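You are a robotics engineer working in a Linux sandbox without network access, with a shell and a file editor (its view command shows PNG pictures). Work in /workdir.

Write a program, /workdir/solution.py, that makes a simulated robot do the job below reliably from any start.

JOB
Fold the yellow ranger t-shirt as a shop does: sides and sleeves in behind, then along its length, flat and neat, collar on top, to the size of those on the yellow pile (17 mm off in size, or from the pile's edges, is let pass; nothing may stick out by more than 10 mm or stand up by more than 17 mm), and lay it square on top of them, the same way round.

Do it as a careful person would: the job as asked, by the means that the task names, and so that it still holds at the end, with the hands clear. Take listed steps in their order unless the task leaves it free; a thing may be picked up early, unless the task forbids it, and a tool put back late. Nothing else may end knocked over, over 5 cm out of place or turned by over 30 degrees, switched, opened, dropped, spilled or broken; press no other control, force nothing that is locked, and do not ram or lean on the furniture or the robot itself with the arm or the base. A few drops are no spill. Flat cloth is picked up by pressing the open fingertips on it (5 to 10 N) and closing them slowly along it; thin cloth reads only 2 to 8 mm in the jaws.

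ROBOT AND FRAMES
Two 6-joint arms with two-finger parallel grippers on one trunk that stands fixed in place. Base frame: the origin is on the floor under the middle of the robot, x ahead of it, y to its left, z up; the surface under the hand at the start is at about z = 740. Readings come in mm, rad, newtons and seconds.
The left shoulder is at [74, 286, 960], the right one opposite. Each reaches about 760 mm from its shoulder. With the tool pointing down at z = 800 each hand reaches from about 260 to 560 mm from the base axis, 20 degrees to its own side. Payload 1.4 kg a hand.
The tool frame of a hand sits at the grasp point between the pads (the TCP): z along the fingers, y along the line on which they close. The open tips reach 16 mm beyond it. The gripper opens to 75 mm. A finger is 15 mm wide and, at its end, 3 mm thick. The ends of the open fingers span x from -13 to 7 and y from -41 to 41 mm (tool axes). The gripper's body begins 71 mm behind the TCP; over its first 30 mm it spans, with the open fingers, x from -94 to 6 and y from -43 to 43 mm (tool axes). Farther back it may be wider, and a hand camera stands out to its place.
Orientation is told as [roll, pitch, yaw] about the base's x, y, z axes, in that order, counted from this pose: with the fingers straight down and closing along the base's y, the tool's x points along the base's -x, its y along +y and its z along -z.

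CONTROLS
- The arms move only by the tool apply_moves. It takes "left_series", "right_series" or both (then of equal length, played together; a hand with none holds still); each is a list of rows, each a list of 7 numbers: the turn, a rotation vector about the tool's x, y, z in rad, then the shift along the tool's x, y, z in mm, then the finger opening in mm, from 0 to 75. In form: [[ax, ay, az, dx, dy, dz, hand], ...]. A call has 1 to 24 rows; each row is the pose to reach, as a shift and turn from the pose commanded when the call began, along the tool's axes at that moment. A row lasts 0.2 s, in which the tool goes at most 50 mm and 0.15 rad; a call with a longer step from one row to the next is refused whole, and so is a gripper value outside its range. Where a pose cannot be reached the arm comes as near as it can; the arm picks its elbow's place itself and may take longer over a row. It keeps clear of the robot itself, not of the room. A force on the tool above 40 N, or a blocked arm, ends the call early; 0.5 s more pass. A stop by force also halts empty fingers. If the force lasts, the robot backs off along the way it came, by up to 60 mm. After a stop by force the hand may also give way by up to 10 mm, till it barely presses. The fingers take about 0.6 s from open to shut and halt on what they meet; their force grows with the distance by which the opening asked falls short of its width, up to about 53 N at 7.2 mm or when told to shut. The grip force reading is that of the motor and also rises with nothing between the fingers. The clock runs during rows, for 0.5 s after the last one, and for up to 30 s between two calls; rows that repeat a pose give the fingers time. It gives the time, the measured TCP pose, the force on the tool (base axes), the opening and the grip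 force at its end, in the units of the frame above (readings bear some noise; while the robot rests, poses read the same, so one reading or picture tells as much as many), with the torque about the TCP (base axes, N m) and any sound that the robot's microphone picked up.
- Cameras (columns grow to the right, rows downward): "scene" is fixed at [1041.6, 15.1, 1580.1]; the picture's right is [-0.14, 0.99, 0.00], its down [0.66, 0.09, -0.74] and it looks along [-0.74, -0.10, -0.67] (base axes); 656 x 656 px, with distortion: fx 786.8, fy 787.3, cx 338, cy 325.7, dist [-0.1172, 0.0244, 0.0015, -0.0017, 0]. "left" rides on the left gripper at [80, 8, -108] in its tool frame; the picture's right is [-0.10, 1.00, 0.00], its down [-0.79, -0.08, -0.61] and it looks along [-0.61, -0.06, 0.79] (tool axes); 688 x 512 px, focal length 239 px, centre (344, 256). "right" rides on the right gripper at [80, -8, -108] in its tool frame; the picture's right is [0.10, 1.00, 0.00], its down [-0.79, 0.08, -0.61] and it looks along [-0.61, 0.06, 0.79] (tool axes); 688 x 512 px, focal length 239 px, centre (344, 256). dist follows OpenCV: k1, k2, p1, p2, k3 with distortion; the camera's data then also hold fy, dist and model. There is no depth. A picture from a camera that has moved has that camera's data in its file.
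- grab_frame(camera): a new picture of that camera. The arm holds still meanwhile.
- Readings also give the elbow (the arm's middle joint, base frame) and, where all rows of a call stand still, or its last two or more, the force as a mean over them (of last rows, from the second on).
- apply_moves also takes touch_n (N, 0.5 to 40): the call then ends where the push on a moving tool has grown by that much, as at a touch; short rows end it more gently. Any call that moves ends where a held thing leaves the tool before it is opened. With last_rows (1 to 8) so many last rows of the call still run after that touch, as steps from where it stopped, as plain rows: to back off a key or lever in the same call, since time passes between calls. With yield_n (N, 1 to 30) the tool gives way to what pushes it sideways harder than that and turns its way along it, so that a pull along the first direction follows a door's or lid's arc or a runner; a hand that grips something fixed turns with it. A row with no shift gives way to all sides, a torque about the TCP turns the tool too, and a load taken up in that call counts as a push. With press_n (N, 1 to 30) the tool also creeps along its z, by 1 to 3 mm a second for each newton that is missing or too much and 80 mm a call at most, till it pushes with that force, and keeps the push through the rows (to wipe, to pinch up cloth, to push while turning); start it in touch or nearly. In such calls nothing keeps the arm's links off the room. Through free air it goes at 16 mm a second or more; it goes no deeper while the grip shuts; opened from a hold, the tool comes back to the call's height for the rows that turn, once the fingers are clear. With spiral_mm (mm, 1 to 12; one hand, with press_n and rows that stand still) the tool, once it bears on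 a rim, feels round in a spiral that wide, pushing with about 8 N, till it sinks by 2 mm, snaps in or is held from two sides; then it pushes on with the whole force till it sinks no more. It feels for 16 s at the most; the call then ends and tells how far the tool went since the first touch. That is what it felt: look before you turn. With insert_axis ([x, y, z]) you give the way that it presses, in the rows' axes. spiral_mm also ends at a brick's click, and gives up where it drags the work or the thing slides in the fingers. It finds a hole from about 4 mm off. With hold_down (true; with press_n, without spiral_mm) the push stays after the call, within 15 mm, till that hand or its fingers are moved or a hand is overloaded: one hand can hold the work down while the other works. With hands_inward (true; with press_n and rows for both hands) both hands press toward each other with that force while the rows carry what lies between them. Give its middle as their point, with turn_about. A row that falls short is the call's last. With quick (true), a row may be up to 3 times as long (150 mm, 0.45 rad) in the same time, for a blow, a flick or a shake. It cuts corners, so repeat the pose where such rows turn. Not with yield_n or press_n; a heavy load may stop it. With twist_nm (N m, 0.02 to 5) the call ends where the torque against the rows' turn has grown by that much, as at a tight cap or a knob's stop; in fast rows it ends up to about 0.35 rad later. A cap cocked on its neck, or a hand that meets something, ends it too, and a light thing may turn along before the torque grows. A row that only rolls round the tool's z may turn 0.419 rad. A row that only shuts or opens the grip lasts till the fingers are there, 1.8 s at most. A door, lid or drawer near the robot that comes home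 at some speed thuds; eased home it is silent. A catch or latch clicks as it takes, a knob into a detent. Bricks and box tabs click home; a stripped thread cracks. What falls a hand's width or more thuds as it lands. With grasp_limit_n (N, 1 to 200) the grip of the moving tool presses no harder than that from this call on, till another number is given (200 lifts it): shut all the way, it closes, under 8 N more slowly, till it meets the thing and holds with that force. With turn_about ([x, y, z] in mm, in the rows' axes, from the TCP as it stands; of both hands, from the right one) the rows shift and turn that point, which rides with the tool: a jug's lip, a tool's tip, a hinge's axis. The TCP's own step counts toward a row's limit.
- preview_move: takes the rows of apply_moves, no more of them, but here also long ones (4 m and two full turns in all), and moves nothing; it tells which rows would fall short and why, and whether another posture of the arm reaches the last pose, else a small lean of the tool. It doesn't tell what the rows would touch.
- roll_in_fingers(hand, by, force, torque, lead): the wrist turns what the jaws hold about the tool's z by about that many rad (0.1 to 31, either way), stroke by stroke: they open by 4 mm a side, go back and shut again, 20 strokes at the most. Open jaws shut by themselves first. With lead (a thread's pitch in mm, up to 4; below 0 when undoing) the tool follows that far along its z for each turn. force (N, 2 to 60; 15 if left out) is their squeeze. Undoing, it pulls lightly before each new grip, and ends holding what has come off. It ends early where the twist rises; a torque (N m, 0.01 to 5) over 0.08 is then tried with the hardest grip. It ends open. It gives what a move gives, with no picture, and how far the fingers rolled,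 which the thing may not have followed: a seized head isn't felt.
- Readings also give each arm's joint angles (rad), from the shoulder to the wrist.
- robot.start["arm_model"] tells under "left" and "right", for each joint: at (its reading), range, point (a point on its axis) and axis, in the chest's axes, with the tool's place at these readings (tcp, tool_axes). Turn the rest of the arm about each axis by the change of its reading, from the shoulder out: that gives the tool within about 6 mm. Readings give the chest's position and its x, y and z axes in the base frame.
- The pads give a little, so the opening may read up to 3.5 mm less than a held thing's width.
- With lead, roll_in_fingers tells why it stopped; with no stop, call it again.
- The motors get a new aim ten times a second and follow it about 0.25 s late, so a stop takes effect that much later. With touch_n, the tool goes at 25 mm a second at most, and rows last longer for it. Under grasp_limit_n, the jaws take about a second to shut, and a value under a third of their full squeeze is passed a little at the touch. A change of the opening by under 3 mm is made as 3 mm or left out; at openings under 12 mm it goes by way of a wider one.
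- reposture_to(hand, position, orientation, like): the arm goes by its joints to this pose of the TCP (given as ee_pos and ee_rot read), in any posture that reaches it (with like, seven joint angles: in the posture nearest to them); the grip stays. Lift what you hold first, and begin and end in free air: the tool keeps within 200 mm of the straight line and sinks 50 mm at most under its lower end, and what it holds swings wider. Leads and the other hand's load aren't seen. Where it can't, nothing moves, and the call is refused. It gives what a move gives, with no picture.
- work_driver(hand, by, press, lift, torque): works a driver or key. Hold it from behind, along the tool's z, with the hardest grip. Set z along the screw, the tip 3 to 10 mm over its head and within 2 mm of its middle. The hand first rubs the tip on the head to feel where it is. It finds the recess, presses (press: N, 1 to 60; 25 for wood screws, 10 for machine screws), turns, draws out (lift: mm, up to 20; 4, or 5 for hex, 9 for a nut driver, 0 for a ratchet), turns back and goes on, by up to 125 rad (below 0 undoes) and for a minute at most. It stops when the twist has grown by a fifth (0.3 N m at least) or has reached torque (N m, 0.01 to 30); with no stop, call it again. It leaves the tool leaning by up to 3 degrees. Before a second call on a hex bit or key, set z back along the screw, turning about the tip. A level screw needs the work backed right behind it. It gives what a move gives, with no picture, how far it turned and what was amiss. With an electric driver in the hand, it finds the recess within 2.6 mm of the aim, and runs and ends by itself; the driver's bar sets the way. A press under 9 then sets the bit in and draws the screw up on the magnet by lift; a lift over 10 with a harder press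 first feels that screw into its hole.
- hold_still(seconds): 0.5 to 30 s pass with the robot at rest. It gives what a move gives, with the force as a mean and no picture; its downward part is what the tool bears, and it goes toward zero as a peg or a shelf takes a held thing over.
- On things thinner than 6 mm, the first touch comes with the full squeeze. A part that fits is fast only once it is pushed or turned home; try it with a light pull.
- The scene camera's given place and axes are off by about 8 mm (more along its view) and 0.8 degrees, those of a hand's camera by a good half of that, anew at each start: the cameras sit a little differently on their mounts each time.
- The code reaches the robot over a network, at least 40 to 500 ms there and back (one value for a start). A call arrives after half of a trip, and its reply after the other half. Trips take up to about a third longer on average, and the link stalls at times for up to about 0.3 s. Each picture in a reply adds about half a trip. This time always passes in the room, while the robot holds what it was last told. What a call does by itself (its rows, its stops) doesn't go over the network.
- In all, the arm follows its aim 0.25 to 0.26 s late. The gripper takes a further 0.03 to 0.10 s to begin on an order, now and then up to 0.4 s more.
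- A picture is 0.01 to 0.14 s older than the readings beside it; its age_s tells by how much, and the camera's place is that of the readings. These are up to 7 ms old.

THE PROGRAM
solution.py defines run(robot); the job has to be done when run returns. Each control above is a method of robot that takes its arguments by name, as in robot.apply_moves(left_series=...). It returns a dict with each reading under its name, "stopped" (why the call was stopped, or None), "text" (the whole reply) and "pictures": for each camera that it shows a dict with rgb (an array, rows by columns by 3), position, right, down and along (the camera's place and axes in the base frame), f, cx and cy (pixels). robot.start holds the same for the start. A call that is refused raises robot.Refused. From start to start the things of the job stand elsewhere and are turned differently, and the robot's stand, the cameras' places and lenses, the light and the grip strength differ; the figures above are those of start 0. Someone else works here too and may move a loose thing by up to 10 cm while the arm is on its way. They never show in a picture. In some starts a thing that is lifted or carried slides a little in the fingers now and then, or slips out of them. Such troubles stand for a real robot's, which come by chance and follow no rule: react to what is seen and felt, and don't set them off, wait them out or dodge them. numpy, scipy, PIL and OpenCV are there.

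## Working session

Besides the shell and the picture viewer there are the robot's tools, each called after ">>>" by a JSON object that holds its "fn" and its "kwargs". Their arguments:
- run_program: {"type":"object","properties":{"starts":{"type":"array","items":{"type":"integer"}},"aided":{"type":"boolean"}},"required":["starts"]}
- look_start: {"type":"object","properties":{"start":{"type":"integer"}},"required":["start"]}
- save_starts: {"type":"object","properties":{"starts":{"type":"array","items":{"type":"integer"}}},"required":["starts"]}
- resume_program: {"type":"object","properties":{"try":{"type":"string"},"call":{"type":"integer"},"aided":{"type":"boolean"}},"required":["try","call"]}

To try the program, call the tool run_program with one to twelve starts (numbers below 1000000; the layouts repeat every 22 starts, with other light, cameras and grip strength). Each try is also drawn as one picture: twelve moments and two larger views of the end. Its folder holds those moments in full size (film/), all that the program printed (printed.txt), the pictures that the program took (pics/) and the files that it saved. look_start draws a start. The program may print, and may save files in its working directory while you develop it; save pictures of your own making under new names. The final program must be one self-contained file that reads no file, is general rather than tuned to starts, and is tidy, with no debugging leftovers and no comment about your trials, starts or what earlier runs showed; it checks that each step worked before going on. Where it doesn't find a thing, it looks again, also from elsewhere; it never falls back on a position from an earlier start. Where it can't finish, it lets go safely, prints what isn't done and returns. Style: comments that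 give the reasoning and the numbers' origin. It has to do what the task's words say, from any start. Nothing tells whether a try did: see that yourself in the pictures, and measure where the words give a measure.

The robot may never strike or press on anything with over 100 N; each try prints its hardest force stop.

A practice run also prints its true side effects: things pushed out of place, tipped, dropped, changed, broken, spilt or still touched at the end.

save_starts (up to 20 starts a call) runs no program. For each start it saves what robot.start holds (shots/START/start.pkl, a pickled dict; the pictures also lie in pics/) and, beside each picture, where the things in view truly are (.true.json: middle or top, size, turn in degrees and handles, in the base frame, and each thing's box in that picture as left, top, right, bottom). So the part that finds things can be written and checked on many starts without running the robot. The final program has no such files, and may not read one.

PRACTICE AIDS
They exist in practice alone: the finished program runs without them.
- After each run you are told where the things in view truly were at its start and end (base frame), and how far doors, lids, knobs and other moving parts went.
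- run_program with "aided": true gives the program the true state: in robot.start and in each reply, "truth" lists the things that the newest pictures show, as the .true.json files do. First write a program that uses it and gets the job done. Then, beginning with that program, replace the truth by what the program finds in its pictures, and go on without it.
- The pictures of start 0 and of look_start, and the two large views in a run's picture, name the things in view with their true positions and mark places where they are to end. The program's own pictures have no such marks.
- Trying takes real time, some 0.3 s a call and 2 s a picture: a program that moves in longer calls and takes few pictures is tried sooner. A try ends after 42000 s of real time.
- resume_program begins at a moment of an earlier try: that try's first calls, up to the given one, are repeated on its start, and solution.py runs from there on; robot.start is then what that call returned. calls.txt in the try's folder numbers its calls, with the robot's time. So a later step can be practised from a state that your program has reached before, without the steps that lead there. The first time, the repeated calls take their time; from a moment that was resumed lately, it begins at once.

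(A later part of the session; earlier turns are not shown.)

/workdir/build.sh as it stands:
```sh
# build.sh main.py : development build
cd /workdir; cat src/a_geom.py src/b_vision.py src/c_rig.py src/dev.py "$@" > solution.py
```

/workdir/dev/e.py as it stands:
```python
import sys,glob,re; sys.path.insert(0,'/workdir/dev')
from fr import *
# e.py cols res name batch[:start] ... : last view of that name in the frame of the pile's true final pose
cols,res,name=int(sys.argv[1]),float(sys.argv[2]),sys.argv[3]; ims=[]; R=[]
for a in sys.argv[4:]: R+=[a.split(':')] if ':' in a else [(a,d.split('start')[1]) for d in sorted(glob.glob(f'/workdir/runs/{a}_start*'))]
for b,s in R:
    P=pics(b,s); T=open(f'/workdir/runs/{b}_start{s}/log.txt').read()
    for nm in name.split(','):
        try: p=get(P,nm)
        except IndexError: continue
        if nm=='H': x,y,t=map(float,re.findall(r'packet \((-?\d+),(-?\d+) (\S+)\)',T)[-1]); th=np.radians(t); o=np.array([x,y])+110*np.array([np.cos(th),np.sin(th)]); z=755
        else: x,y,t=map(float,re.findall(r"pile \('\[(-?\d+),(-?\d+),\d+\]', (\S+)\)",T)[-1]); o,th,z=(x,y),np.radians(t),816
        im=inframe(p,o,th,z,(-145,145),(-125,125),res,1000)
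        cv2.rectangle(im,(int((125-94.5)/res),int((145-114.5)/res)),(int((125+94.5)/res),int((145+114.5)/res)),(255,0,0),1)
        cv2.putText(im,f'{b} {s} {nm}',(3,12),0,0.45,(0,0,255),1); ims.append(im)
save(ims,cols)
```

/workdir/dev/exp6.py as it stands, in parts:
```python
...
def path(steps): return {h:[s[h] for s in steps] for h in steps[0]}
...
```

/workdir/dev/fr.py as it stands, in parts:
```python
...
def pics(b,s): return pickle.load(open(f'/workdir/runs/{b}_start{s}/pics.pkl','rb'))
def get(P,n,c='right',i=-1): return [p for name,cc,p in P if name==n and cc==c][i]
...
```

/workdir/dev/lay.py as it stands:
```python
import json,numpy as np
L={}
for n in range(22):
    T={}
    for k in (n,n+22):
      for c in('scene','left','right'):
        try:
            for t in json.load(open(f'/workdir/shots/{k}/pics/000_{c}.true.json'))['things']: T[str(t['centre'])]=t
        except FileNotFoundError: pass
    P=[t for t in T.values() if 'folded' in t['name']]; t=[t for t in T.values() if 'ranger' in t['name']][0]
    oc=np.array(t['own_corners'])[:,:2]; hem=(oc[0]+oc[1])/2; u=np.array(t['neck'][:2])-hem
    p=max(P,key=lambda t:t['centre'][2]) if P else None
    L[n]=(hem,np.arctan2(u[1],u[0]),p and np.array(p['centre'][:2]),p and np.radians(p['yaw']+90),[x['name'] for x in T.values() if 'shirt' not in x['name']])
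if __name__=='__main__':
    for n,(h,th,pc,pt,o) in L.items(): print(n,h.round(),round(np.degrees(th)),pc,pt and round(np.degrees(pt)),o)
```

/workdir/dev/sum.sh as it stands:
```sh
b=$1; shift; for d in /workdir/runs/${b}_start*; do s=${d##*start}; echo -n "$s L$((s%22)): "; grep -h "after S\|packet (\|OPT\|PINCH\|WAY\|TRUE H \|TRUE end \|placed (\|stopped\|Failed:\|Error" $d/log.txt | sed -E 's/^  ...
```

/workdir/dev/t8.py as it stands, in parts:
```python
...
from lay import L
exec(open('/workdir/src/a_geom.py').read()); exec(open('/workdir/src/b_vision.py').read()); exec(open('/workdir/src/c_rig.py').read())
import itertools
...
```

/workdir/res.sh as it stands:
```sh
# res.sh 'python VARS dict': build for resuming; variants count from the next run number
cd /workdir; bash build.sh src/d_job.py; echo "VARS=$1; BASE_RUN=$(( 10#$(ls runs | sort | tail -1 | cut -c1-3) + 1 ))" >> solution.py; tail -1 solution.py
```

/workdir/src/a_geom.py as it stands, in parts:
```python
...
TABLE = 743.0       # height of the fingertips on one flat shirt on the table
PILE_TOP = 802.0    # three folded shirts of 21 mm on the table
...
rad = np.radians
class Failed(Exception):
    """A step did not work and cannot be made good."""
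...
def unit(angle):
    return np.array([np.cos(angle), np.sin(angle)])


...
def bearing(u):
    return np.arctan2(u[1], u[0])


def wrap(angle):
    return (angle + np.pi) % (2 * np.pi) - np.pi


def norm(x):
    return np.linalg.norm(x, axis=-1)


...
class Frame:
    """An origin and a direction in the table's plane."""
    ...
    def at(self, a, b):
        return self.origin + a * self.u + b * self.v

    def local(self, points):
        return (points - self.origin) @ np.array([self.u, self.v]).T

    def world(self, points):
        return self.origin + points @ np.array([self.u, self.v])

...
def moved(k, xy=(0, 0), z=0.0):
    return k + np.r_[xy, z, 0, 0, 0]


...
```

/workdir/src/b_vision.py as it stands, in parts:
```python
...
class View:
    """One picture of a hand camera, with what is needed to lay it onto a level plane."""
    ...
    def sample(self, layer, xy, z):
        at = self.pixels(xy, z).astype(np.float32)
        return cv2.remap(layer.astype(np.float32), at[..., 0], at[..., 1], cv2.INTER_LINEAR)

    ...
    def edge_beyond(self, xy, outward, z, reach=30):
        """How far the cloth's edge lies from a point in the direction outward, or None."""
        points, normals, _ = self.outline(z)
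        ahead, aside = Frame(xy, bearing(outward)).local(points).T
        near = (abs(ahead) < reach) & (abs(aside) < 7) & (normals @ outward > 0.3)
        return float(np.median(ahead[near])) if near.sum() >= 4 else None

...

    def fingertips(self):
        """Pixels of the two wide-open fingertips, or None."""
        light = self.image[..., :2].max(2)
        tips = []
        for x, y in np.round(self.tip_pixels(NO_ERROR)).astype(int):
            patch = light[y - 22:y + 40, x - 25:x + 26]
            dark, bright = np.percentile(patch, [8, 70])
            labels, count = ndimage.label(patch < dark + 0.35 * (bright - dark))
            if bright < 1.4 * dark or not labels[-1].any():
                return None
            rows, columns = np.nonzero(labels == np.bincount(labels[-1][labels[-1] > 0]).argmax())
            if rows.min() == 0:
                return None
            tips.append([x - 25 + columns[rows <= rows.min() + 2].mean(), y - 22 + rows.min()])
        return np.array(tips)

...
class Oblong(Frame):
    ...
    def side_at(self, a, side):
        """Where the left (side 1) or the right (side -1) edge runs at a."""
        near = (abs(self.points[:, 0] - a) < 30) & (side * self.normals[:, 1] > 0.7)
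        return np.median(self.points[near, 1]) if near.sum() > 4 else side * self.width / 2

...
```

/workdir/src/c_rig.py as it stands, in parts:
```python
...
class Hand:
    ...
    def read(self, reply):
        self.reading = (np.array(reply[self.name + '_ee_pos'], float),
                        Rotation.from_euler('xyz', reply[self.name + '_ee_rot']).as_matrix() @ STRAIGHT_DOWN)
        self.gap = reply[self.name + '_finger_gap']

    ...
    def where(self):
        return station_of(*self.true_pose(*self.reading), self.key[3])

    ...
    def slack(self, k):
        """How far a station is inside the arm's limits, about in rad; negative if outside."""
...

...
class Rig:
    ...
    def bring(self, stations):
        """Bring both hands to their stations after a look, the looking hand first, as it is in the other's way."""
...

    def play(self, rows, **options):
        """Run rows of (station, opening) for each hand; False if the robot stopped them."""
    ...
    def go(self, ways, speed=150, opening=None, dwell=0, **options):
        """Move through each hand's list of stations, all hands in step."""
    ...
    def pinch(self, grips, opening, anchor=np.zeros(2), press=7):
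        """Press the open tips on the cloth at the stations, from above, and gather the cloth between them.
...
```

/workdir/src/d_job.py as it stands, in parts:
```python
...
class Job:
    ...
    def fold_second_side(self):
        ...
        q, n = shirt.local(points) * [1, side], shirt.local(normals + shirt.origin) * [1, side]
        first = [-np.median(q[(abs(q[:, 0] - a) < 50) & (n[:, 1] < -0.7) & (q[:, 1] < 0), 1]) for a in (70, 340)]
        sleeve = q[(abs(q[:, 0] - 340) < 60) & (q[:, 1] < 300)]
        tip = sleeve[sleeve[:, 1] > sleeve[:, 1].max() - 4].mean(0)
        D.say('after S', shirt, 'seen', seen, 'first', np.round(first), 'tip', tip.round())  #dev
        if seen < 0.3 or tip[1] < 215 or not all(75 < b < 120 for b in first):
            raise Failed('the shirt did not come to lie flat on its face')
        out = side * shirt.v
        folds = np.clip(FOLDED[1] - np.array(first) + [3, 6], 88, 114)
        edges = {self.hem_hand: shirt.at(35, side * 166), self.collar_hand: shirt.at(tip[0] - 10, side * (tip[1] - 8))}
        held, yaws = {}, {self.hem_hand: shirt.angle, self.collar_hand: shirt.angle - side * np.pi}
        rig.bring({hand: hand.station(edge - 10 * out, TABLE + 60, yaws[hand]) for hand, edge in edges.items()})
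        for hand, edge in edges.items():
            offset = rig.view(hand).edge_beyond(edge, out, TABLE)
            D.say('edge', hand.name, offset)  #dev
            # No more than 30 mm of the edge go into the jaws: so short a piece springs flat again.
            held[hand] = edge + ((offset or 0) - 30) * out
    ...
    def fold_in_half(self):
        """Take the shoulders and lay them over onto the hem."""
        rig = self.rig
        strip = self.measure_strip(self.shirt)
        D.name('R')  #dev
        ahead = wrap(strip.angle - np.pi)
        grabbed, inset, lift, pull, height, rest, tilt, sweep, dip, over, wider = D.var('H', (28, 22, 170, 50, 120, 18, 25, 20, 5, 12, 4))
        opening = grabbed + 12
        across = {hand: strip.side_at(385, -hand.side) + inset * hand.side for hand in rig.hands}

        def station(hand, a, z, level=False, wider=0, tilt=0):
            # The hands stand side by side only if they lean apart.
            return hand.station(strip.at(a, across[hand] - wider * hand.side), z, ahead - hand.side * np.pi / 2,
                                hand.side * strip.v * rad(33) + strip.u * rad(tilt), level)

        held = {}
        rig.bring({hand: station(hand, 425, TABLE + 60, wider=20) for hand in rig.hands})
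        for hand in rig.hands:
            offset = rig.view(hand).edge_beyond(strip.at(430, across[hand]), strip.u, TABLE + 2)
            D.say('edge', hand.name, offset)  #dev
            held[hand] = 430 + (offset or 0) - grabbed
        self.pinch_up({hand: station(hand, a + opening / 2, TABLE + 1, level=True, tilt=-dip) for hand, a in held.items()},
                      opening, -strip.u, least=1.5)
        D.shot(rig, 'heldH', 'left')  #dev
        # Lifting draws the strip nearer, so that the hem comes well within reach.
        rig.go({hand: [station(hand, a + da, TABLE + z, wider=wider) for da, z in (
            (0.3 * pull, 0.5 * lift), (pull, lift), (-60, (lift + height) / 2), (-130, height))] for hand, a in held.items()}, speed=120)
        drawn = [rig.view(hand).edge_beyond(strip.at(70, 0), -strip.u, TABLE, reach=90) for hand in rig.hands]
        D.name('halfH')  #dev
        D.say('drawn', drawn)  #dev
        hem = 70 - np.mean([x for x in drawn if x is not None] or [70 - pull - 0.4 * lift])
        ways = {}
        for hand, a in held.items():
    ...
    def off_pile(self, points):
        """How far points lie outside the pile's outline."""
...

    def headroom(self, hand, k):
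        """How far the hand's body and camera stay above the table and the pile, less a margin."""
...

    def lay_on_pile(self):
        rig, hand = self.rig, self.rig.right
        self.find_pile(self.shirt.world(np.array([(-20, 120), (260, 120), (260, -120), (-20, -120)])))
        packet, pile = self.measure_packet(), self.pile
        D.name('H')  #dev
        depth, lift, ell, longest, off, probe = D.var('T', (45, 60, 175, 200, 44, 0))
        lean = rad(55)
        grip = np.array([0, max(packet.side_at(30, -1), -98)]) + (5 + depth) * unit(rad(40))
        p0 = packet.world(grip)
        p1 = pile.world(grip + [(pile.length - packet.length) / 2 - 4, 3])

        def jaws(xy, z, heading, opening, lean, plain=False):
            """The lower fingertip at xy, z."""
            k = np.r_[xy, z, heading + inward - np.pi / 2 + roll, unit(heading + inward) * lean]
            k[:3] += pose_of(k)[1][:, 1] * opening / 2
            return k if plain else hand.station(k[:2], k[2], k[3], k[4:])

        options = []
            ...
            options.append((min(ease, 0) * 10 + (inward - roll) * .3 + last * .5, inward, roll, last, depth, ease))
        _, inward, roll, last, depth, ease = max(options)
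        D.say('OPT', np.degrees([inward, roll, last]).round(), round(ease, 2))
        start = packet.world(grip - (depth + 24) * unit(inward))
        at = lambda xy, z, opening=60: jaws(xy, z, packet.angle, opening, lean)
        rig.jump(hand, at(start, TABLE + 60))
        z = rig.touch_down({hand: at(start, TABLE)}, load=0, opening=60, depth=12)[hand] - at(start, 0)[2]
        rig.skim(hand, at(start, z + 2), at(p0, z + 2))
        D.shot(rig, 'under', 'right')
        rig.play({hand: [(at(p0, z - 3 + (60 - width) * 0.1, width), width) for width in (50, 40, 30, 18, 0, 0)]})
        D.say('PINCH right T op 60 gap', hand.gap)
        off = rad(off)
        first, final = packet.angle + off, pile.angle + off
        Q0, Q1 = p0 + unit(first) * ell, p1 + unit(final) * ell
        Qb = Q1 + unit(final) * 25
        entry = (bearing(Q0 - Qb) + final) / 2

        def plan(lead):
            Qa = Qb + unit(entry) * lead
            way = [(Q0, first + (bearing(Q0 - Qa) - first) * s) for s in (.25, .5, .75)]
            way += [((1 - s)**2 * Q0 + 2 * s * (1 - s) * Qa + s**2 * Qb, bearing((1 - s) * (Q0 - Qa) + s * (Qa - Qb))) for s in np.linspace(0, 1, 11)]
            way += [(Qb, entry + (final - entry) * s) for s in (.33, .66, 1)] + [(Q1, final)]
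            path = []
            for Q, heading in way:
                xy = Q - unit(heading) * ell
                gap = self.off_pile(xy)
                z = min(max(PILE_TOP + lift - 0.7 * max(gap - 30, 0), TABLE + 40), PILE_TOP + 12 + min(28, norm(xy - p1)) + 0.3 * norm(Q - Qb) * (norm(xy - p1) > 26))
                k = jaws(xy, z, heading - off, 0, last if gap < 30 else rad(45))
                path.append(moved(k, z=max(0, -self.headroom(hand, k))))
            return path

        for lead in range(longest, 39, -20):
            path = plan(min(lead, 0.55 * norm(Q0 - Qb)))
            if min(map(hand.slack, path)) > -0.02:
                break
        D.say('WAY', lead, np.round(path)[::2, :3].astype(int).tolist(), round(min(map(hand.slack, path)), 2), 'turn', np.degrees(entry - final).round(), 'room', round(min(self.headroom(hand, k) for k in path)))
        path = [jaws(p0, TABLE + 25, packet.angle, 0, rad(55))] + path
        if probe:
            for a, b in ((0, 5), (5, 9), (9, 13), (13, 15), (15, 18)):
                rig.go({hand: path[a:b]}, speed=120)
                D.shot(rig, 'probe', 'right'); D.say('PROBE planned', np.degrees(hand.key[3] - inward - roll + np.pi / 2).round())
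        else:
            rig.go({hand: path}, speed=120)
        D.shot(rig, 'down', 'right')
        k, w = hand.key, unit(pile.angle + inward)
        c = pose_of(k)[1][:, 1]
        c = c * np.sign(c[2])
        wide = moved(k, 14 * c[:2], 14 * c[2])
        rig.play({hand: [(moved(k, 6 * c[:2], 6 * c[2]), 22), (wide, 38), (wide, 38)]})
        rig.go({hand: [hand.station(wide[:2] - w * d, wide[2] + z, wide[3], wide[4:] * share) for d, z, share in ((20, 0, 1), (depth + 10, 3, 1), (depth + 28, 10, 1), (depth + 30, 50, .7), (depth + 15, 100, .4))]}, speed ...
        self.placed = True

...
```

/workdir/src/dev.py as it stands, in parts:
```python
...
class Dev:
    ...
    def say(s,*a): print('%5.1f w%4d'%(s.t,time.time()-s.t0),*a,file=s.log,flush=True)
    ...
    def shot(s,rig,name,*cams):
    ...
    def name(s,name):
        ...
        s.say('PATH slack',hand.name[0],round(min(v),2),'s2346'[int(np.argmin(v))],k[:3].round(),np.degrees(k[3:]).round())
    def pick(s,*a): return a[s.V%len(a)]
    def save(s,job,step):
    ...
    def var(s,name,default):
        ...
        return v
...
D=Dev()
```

View /workdir/dev/m.png

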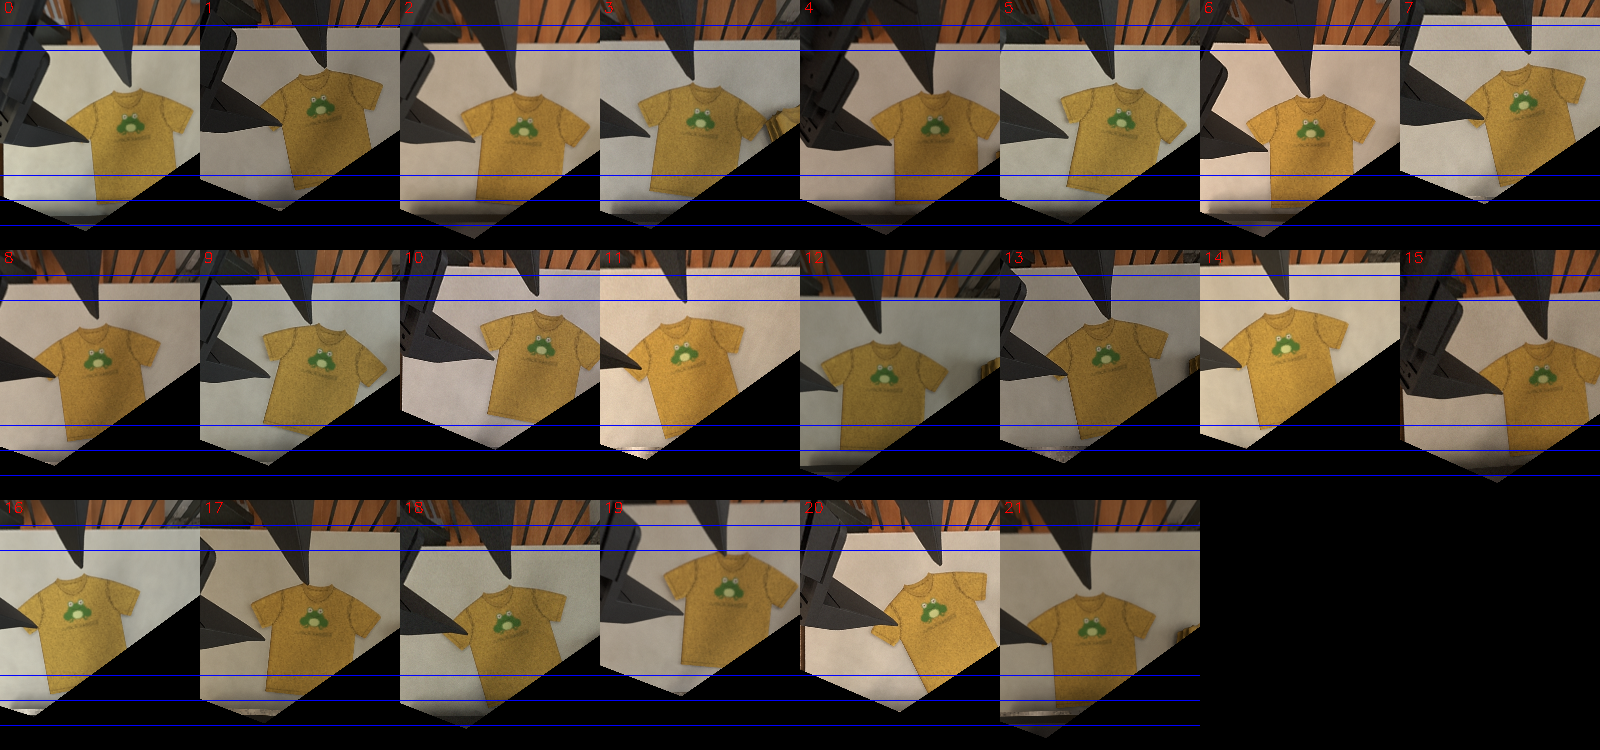

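```bash
cd /workdir; cat > dev/load.py <<'E'
import sys,glob,re,pickle; sys.path.insert(0,'/workdir/dev')
from fr import *
G={}; exec(open('/workdir/src/a_geom.py').read()+open('/workdir/src/b_vision.py').read(),G); globals().update({k:v for k,v in G.items() if not k.startswith('__')})
class H: pass
def view(p,name='right',error=None):
    h=H(); h.name=name; h.mount=p['mount']; h.error=p['error'] if error is None else error
    return View(h,dict(p['raw'],rgb=p['rgb']))
E
python - <<'E'
s=open('/workdir/src/b_vision.py').read()
s=s.replace('''    def fingertips(self):''','''    def table_edge(self):
        """The x at which the plain table top ends on the robot's side, for each of many lines."""
        grid = np.stack(np.mgrid[420:150:-2.0, -200:201:10.0], -1)
        light = np.log(self.sample(self.image[..., 1], grid, TABLE) + 5)
        hidden = self.sample(ndimage.binary_dilation(self.cloth, iterations=7), grid, TABLE) > 0
        # Shadows are soft; the edge and the speckled floor change by a tenth within 4 mm.
        step = (abs(light[2:] - light[:-2]) > 0.1) & ~hidden[1:-1]
        step[-1] = True
        first = step.argmax(0)
        in_picture = light[first + 2, np.arange(len(first))] > np.log(6)
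        return grid[first + 1, 0, 0][in_picture]

    def fingertips(self):''')
open('/workdir/src/b_vision.py','w').write(s)
E
python - <<'E'
import sys; sys.path.insert(0,'/workdir/dev')
from load import *
R={}
for d in sorted(glob.glob('/workdir/runs/0[12]*_start*'))[::-1]:
    b,s=d[14:17],int(d.split('start')[1])
    if len(R.get(s%22,[]))>=2: continue
    try: P=pics(b,s)
    except Exception: continue
    V=[(c,p) for n,c,p in P if n=='find_shirt']
    if len(V)<8 or 'raw' not in V[0][1]: continue
    err={c:p['error'] for n,c,p in P}
    if len(err['left'])!=16: continue
    e=[view(p,c,err[c]).table_edge() for c,p in V[:2]]
    R.setdefault(s%22,[]).append([(len(x),*np.percentile(x,[25,50,75]).astype(int).tolist()) for x in e])
for L in sorted(R): print(L,*R[L])
E
```

```text
0 [(20, 155, 156, 168), (41, 154, 154, 324)]
1 [(26, 158, 166, 168), (37, 168, 168, 168)] [(27, 166, 166, 168), (37, 166, 166, 168)]
2 [(32, 154, 154, 154), (36, 154, 154, 154)] [(29, 156, 162, 164), (39, 159, 162, 164)]
3 [(36, 155, 162, 166), (32, 154, 160, 162)] [(38, 154, 154, 165), (29, 154, 154, 154)]
4 [(24, 154, 163, 166), (41, 166, 168, 318)] [(26, 154, 154, 154), (39, 154, 154, 232)]
5 [(29, 164, 164, 168), (33, 162, 164, 168)] [(30, 154, 154, 154), (33, 154, 154, 154)]
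6 [(31, 154, 154, 156), (32, 154, 154, 156)] [(29, 156, 156, 156), (32, 154, 154, 154)]
7 [(24, 216, 216, 216), (36, 214, 216, 216)]
8 [(38, 166, 168, 169), (25, 168, 168, 170)] [(39, 166, 168, 168), (27, 168, 168, 170)]
9 [(32, 166, 168, 170), (28, 168, 170, 170)]
10 [(20, 216, 218, 218), (41, 218, 218, 364)] [(21, 216, 216, 216), (41, 216, 218, 378)]
11 [(37, 218, 218, 218), (22, 216, 216, 218)] [(37, 220, 222, 222), (22, 220, 220, 258)]
12 [(40, 154, 154, 161), (20, 154, 154, 154)]
13 [(39, 214, 216, 216), (29, 214, 216, 216)]
14 [(39, 216, 216, 241), (23, 207, 216, 216)] [(41, 214, 216, 218), (21, 216, 216, 218)]
15 [(18, 154, 154, 154), (41, 154, 166, 320)]
16 [(41, 166, 168, 374), (21, 168, 170, 170)] [(41, 168, 168, 356), (21, 170, 170, 170)]
17 [(31, 154, 162, 167), (32, 163, 168, 168)]
18 [(29, 154, 154, 162), (30, 154, 154, 159)]
19 [(31, 216, 218, 220), (36, 218, 218, 220)] [(30, 214, 216, 216), (37, 214, 216, 216)]
20 [(20, 160, 162, 164), (41, 160, 160, 342)]
21 [(41, 160, 168, 168), (26, 168, 170, 170)] [(41, 164, 166, 166), (24, 165, 166, 166)]
```

```bash
cd /workdir; python - <<'E'
s=open('src/b_vision.py').read()
a=s.index("    def table_edge"); b=s.index("    def fingertips")
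open('src/b_vision.py','w').write(s[:a]+s[b:])
E
for d in runs/024_start*; do echo -n "${d##*start} "; grep -h "^.* side \|strip (\|packet (\|drawn" $d/log.txt | sed -E 's/^ *[0-9.]+ w *[0-9]+ //; s/side (-?1).*/s\1/; s/strip \([^)]*\)//; s/packet \([^)]*\)/pk/; s/([0-9])\.[0-9]+/\1/g' | tr '\n' ';' ; echo; done; python dev/e.py 5 0.85 H 024
```

```text
3583 s-1; 424 x 187 [(93, -89), (95, -95), (94, -94)]; 430 x 189 [(93, -88), (94, -96), (97, -92)];
3606 s1; 426 x 192 [(97, -101), (96, -96), (86, -93)]; 432 x 189 [(96, -101), (95, -95), (88, -89)];
3608 s1; 420 x 187 [(95, -96), (93, -93), (90, -93)]; 430 x 185 [(94, -94), (91, -92), (92, -92)];drawn [-58, -55];pk 202 x 195;
3639 s-1; 425 x 186 [(102, -92), (93, -96), (96, -91)]; 430 x 188 [(92, -93), (95, -94), (93, -91)];drawn [-51, -49];pk 208 x 191;
3653 s1; 424 x 197 [(98, -100), (99, -99), (88, -97)]; 429 x 191 [(96, -100), (96, -96), (90, -92)];drawn [-50, -49];pk 212 x 198;
3689 s1; 419 x 192 [(97, -96), (95, -96), (93, -84)]; 430 x 185 [(89, -89), (93, -95), (93, -87)];drawn [-60, -53];pk 213 x 192;
3701 s-1; 427 x 191 [(97, -96), (95, -96), (94, -94)]; 432 x 191 [(95, -94), (95, -97), (96, -96)];drawn [-48, -49];pk 210 x 207;
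3735 s-1; 426 x 189 [(101, -91), (94, -99), (94, -90)]; 432 x 188 [(96, -94), (94, -96), (92, -92)];drawn [-53, -52];pk 210 x 197;
3743 s-1; 427 x 184 [(97, -88), (90, -93), (97, -92)]; 429 x 185 [(92, -84), (93, -93), (93, -92)];drawn [-48, -52];pk 208 x 207;
3773 s1; 424 x 195 [(98, -98), (97, -97), (92, -93)]; 429 x 193 [(97, -100), (95, -97), (90, -94)];drawn [-38, -45];pk 207 x 204;
3802 s1; 425 x 195 [(97, -99), (98, -97), (88, -96)]; 433 x 190 [(94, -101), (98, -95), (90, -94)];drawn [-49, -51];pk 212 x 201;
3814 s1; 423 x 193 [(97, -98), (96, -96), (85, -92)]; 429 x 188 [(96, -98), (95, -94), (89, -88)];drawn [-57, -60];pk 210 x 204;
```

View /workdir/dev/m.png

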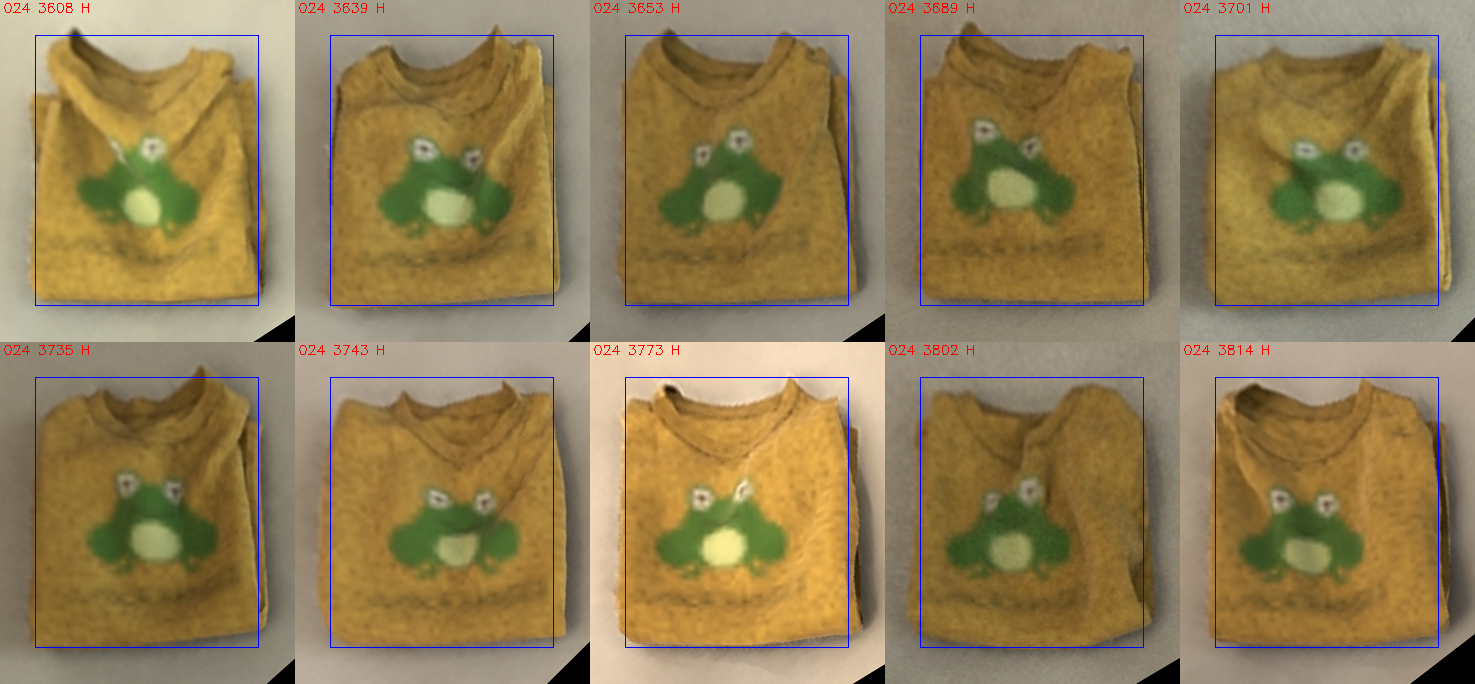

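```bash
cd /workdir; python - <<'E'
s=open('src/d_job.py').read()
s=s.replace("np.array(first) + [3, 6], 88, 114)","np.array(first) + [-1, 2], 84, 110)")
a=s.index("        grabbed, inset, lift, pull"); b=s.index("        D.shot(rig, 'heldH'")
s=s[:a]+'''        grabbed, inset, lift, pull, height, rest, tilt, sweep, dip, over, wider = D.var('H', (28, 22, 170, 50, 130, 18, 30, 22, 8, 12, 6))
        across = {hand: strip.side_at(385, -hand.side) + inset * hand.side for hand in rig.hands}

        def station(hand, a, z, level=False, wider=0, tilt=0):
            # The hands stand side by side only if they lean apart.
            return hand.station(strip.at(a, across[hand] - wider * hand.side), z, ahead - hand.side * np.pi / 2,
                                hand.side * strip.v * rad(33) + strip.u * rad(tilt), level)

        held, empty = {}, rig.hands
        rig.bring({hand: station(hand, 425, TABLE + 60, wider=20) for hand in rig.hands})
        # One fingertip lands on the shoulder, the other on the table, some 5 mm lower.
        # The hand's true tilt is known to a few degrees only, so further tries vary it.
        for dip, depth in ((dip, grabbed), (3, grabbed + 12), (12, grabbed + 4), (6, grabbed + 20)):
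            for hand in empty:
                offset = rig.view(hand).edge_beyond(strip.at(425, across[hand]), strip.u, TABLE + 2)
                D.say('edge', hand.name, offset)  #dev
                held[hand] = 425 + (offset or 0) - depth
            rig.pinch({hand: station(hand, held[hand] + 20, TABLE + 1, level=True, tilt=-dip) for hand in empty}, 40, -strip.u)
            empty = [hand for hand in empty if hand.gap < 1.5]
            if not empty:
                break
            rig.play({hand: [(hand.key, 40)] * 2 for hand in empty})
            rig.go({hand: [moved(hand.key, z=30), station(hand, 425, TABLE + 60, wider=20)] for hand in empty})
        else:
            raise Failed('the fingers got no hold of the shoulders')
'''+s[b:]
s=s.replace("        D.shot(rig, 'heldH', 'left')  #dev\n","")
a=s.index("        off = rad(off)\n"); b=s.index("        D.shot(rig, 'down', 'right')")
s=s[:a]+'''        off = rad(off)
        rear = grip + ell * unit(off)
        Q, Q1 = packet.world(rear), p1 + ell * unit(pile.angle + off)
        first, final = packet.angle + off, pile.angle + off
        Qb = Q1 + unit(final) * 50
        entry = final + share * (bearing(Q - Qb) - final)
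        D.rear(rig, Q)

        def towing(Q, heading, left):
            """The station that trails the rear, at Q, with so far left to go."""
            top = PILE_TOP + np.interp(left, (50, 150), (lift1, lift))
            gap = self.off_pile(Q - unit(heading) * (ell - 25))
            z = max(top - 0.7 * max(gap - 30, 0), TABLE + 40)
            ground = PILE_TOP - min(0.7 * self.off_pile(Q), 60)
            reach = ell - 0.35 * (z - ground - 15)
            k = jaws(Q - unit(heading) * reach, z, heading - off, 0, last if gap < 30 else rad(45))
            return moved(k, z=max(0, -self.headroom(hand, k))), reach

        for lead in range(longest, 39, -20):
            Qa, s = Qb + unit(entry) * min(lead, 0.55 * norm(Q - Qb)), np.linspace(0, 1, 30)[:, None]
            route = np.vstack([(1 - s)**2 * Q + 2 * s * (1 - s) * Qa + s**2 * Qb, Q1])
            togo = np.r_[0, np.cumsum(norm(np.diff(route[::-1], axis=0)))]
            point = lambda left: np.array([np.interp(left, togo, x[::-1]) for x in route.T])
            course = lambda left: bearing(point(left + 1) - point(max(left - 30, 0)))
            if min(hand.slack(towing(point(left), course(left), left)[0]) for left in np.arange(0, togo[-1], 25)) > -0.02:
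                break
        D.say('WAY', lead, round(togo[-1]), 'turn', np.degrees(entry - final).round())

        def swing(Q, start, end, left):
            return [towing(Q, heading, left)[0] for heading in np.linspace(start, end, 2 + int(abs(end - start) / 0.25))[1:]]

        stops = [left for left in (260, 200, 145, 95, 50, 22, 0) if left < togo[-1] - 20]
        path = [jaws(p0, TABLE + 25, packet.angle, 0, rad(55))] + swing(Q, first, course(togo[-1]), togo[-1])
        path += [towing(point(left), course(left), left)[0] for left in np.linspace(togo[-1], stops[0], 8)[1:]]
        rig.go({hand: path}, speed=120)
        for left, then in zip(stops, stops[1:] + [None]):
            tip = hand.where()
            D.shot(rig, 'probe', 'right')
            true = D.rear(rig)
            heading, reach = bearing(true - tip[:2]), towing(point(left), course(left), left)[1]
            Q = tip[:2] + reach * unit(heading)
            D.pics[-1][2].update(rear=true, tip=tip, left=left, plan=point(left), packet=dict(packet.__dict__), pile=dict(pile.__dict__), rear0=rear); D.name('probe2')
            D.say('PROBE', left, 'z', round(tip[2] - PILE_TOP), 'err', Frame(point(left), course(left)).local(true).round(), 'range', round(norm(true - tip[:2]) - reach), 'pile', D.pile['centre'][:2], D.pile['yaw'] + 90)
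            if then is None:
                break
            aim = course(left) + np.clip(wrap(bearing(Q - point(then)) - course(left)), -rad(22), rad(22))
            there = Q - unit(aim) * ((Q - point(then)) @ unit(course(left))) / np.cos(aim - course(left))
            rig.go({hand: swing(Q, heading, aim, left) + [towing(there, aim, then)[0]] + swing(there, aim, course(then), then)}, speed=120)
        k = hand.key
        rig.go({hand: [jaws(k[:2] + (p1 - k[:2]) * s, k[2] + (PILE_TOP + 12 - k[2]) * z, pile.angle, 0, last) for s, z in ((0.55, 0.4), (0.9, 0.75), (1, 1))]}, speed=100)
'''+s[b:]
s=s.replace("depth, lift, ell, longest, off, probe = D.var('T', (45, 60, 175, 200, 44, 0))","depth, lift, lift1, ell, longest, off, share = D.var('T', (45, 55, 90, 190, 200, 38, 0.5))")
s=s.replace("+ [(pile.length - packet.length) / 2 - 4, 3])","+ [(pile.length - packet.length) / 2, 0])")
s=s.replace("        D.shot(rig, 'under', 'right')\n","").replace("        D.say('PINCH right T op 60 gap', hand.gap)\n","        D.say('PINCH right T op 60 gap', hand.gap)\n        D.shot(rig, 'under', 'right')\n")
open('src/d_job.py','w').write(s)
s=open('src/dev.py').read()
s=s.replace("    def pick(s,*a)",'''    def rear(s,rig,Q=None):
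        t=s.truth; h=np.array(t['own_corners'])[:2,:2]; f=Frame((h.mean(0)+np.array(t['neck'][:2]))/2,bearing(h[0]-h[1]))
        if Q is not None: s.q=f.local(Q)
        return f.world(s.q)
    def pick(s,*a)''')
open('src/dev.py','w').write(s)
E
cat dev/fake.py | head -40; bash res.sh "{'T':[(45,55,90,190,200,38,.5),(45,55,70,190,200,38,.5),(45,50,100,190,200,38,.25)]}"
```

```text
import sys,pickle,json,os,inspect,numpy as np,cv2,time
sys.path.insert(0,'/workdir/dev')
from lay import L
from scipy.spatial.transform import Rotation
# dry run: an ideal arm, cloth drawn where the program expects it
class Fake:
    class Refused(Exception): pass
    def __init__(s,M,n):
        s.M=M; s.start=pickle.load(open(f'/workdir/shots/{n}/start.pkl','rb')); s.lay=L[n]; s.r=dict(s.start); s.R0=M['STRAIGHT_DOWN']
        s.P={h:(np.array(s.r[h+'_ee_pos']),Rotation.from_euler('xyz',s.r[h+'_ee_rot']).as_matrix()@s.R0) for h in('left','right')}; s.mount={}
        for h,(p,R) in s.P.items(): c,A=M['camera_pose'](s.start['pictures'][h]); s.mount[h]=(R.T@(c-p),R.T@A)
    def out(s):
        for h,(p,R) in s.P.items(): s.r[h+'_ee_pos']=(p+[0,0,max(0,743-(p+R@s.M['TIPS'])[2])]).tolist(); s.r[h+'_ee_rot']=Rotation.from_matrix(R@s.R0).as_euler('xyz').tolist()
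        return dict(s.r)
    def reposture_to(s,hand,position,orientation,like): s.P[hand]=(np.array(position),Rotation.from_euler('xyz',orientation).as_matrix()@s.R0); s.r['t']+=1.5; s.r[hand+'_joint angles']=like; return s.out()
    def apply_moves(s,**kw):
        for h in('left','right'):
            rows=kw.get(h+'_series')
            if rows:
                a=np.array([[0]*7]+rows); assert len(rows)<=24; T=s.M['turn']
                assert np.linalg.norm(np.diff(a[:,3:6],axis=0),axis=1).max()<=50,'step'
                w=max(np.linalg.norm(s.M['turn_vector'](T(x[:3]).T@T(y[:3]))) for x,y in zip(a,a[1:])); assert w<=0.15,('turn',w)
                p,R=s.P[h]; s.P[h]=(p+R@a[-1,3:6],R@T(a[-1,:3])); n=len(rows); s.r[h+'_finger_gap']=max(4,rows[-1][6])
                if 'insert_axis' in kw and n==3: s.P[h]=(s.P[h][0]+30*R@kw['insert_axis'],s.P[h][1])
        s.r['t']+=n*.2+.8; return s.out()
    def hold_still(s,seconds): return s.out()
    def grab_frame(s,camera):
        M=s.M; F=M['Frame']
        if camera=='scene': return {'pictures':{'scene':s.start['pictures']['scene']}}
        st=inspect.stack(); names=[f.function for f in st]; job=[f.frame.f_locals['self'] for f in st if type(f.frame.f_locals.get('self')).__name__=='Job'][0]
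        p,R=s.P[camera]; c=p+R@s.mount[camera][0]; A=R@s.mount[camera][1]
        v,u=np.mgrid[:512:2,:688:2]; ray=np.stack([(u-344)/239,(v-256)/239,np.ones(u.shape)],-1)@A.T; im=np.full((256,344,3),(150,140,130),np.uint8)
        def draw(poly,z,col):
            xy=c[:2]+ray[...,:2]*((z-c[2])/np.minimum(ray[...,2],-1e-3))[...,None]; m=np.zeros((2400,2400),np.uint8); cv2.fillPoly(m,[np.round(poly+1200).astype(np.int32)],1)
            im[cv2.remap(m,(xy[...,0]+1200).astype(np.float32),(xy[...,1]+1200).astype(np.float32),cv2.INTER_NEAREST)>0]=col
        box=lambda a0,a1,w:np.array([(a0,w),(a1,w),(a1,-w),(a0,-w)],float); Y=(170,130,40); S=M['SHIRT']; placed=getattr(job,'placed',False)
        if 'fold_second_side' in names: sh=job.shirt.world(np.c_[S[:,0],np.maximum(S[:,1]*job.side,-96)*job.side])
        elif 'fold_in_half' in names and 'view' in names and s.r['left_finger_gap']<6: sh=job.shirt.world(box(100,332,94))
        elif 'swing_round' in names or 'fold_in_half' in names: sh=job.shirt.world(box(0,432,94))
        elif 'square_up' in names: sh=None; placed=True
VARS={'T':[(45,55,90,190,200,38,.5),(45,55,70,190,200,38,.5),(45,50,100,190,200,38,.25)]}; BASE_RUN=26
```

```bash
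cd /workdir; sed -n 40,70p dev/fake.py; python - <<'E'
s=open('src/dev.py').read()
s=s.replace("    def rear(s,rig,Q=None):\n","    def rear(s,rig,Q=None):\n        if s.truth is None: s.pile={'centre':[0,0],'yaw':0}; k=rig.right.key; return k[:2]+160*unit(bearing(k[4:]))\n")
open('src/dev.py','w').write(s)
E
bash res.sh "{'T':[(45,55,90,190,200,38,.5),(45,55,70,190,200,38,.5),(45,50,100,190,200,38,.25)]}"; timeout 500 python dev/fake.py 2200 2219 2201 2>&1 | cut -c1-200 | tail -40
```

```text
        elif 'square_up' in names: sh=None; placed=True
        elif 'lay_on_pile' in names or 'measure_packet' in names: sh=job.shirt.world(box(0,215,94))
        else: sh=F(s.lay[0],s.lay[1]).world(S)
        if not placed: draw(sh,743,Y)
        pile=F(s.lay[2],s.lay[3]) if s.lay[2] is not None else F((512,-476),0)
        for z in (750,765,780,792): draw(pile.world(box(-113,102,90)),z,Y)
        draw(pile.world(box(-60,0,40)),802,(50,110,45))
        return {'pictures':{camera:dict(rgb=cv2.resize(im,(688,512)),position=c,right=A[:,0],down=A[:,1],along=A[:,2],f=239.,cx=344.5,cy=256.5)}}
if __name__=='__main__':
    for n in sys.argv[1:]:
        d=f'/tmp/dry_start{n}'; os.makedirs(d,exist_ok=True); os.chdir(d); M={}; exec(open('/workdir/solution.py').read(),M)
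        M['pickle']=type('P',(),{'dump':staticmethod(lambda *a:0)}); f=Fake(M,int(n)%22); M['run'](f)
        print('--',n,'t',round(f.r['t']),[l.strip()[:3]+l.strip()[11:].replace('PATH slack','') for l in open('log.txt') if 'PATH' in l or 'UNR' in l or 'OPT' in l or 'MODE' in l])
VARS={'T':[(45,55,90,190,200,38,.5),(45,55,70,190,200,38,.5),(45,50,100,190,200,38,.25)]}; BASE_RUN=26
-- 2200 t 194 ['123 OPT [40.  0. 45.] 0.01', '148  r -0.5 s [ 721. -722.  807.] [-23.  70.   8.]', '152  r -1.01 s [ 777. -845.  815.] [-34.  74.   0.]', '155  r -1.25 s [ 787. -942.  830.] [-56.  83.
-- 2219 t 197 ['38. r -0.1 s [ 696. -165.  782.] [-5. 36. -3.]', '125 OPT [40.  0. 45.] 0.12', '147  r -0.63 s [ 841. -495.  802.] [-0. 60. 30.]', '152  r -1.18 s [ 950. -577.  813.] [-12.  68.  26.]'
-- 2201 t 177 ['124 OPT [40. 15. 25.] -0.0']
```

```bash
cd /workdir; python - <<'E'
s=open('src/dev.py').read()
s=s.replace("def rear(s,rig,Q=None):","def rear(s,rig,Q=None,plan=None):").replace("k=rig.right.key; return k[:2]+160*unit(bearing(k[4:]))","return plan")
open('src/dev.py','w').write(s)
s=open('src/d_job.py').read()
s=s.replace("true = D.rear(rig)","true = D.rear(rig, plan=point(left))")
open('src/d_job.py','w').write(s)
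E
bash res.sh "{'T':[(45,55,90,190,200,38,.5),(45,55,70,190,200,38,.5),(45,50,100,190,200,38,.25)]}"; timeout 550 python dev/fake.py 2200 2219 2220 2215 2>&1 | cut -c1-300 | tail -40; grep -h "WAY\|PROBE" /tmp/dry_start2200/log.txt /tmp/dry_start2219/log.txt | cut -c12-100
python -c "
Ls=[19,20,0,9,1,15,3,7,12,17,6,8]
print([22*(174+i)+L for i,L in enumerate(Ls)])"
```

```text
VARS={'T':[(45,55,90,190,200,38,.5),(45,55,70,190,200,38,.5),(45,50,100,190,200,38,.25)]}; BASE_RUN=26
-- 2200 t 180 ['123 OPT [40.  0. 45.] 0.01']
-- 2219 t 183 ['38. r -0.1 s [ 696. -165.  782.] [-5. 36. -3.]', '125 OPT [40.  0. 45.] 0.12', '147  r -0.05 s [ 695. -482.  844.] [ 7. 53. 28.]']
-- 2220 t 180 ['124 OPT [40.  0. 45.] 0.01']
-- 2215 t 176 ['124 OPT [ 0. 15. 45.] -0.1']
 WAY 200 651 turn 39.0
 PROBE 260 z 37 err [0. 0.] range 0 pile [0, 0] 90
 PROBE 200 z 52 err [0. 0.] range 0 pile [0, 0] 90
 PROBE 145 z 56 err [0. 0.] range 0 pile [0, 0] 90
 PROBE 95 z 63 err [0. 0.] range 0 pile [0, 0] 90
 PROBE 50 z 70 err [0. 0.] range 0 pile [0, 0] 90
 PROBE 22 z 70 err [0. 0.] range 0 pile [0, 0] 90
 PROBE 0 z 70 err [0. 0.] range 0 pile [0, 0] 90
 WAY 200 655 turn 47.0
 PROBE 260 z 48 err [0. 0.] range 0 pile [0, 0] 90
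 PROBE 200 z 44 err [0. 0.] range 0 pile [0, 0] 90
 PROBE 145 z 48 err [0. 0.] range 0 pile [0, 0] 90
 PROBE 95 z 63 err [0. 0.] range 0 pile [0, 0] 90
 PROBE 50 z 70 err [0. 0.] range 0 pile [0, 0] 90
 PROBE 22 z 70 err [0. 0.] range 0 pile [0, 0] 90
 PROBE 0 z 70 err [0. 0.] range 0 pile [0, 0] 90
[3847, 3870, 3872, 3903, 3917, 3953, 3963, 3989, 4016, 4043, 4054, 4078]
```

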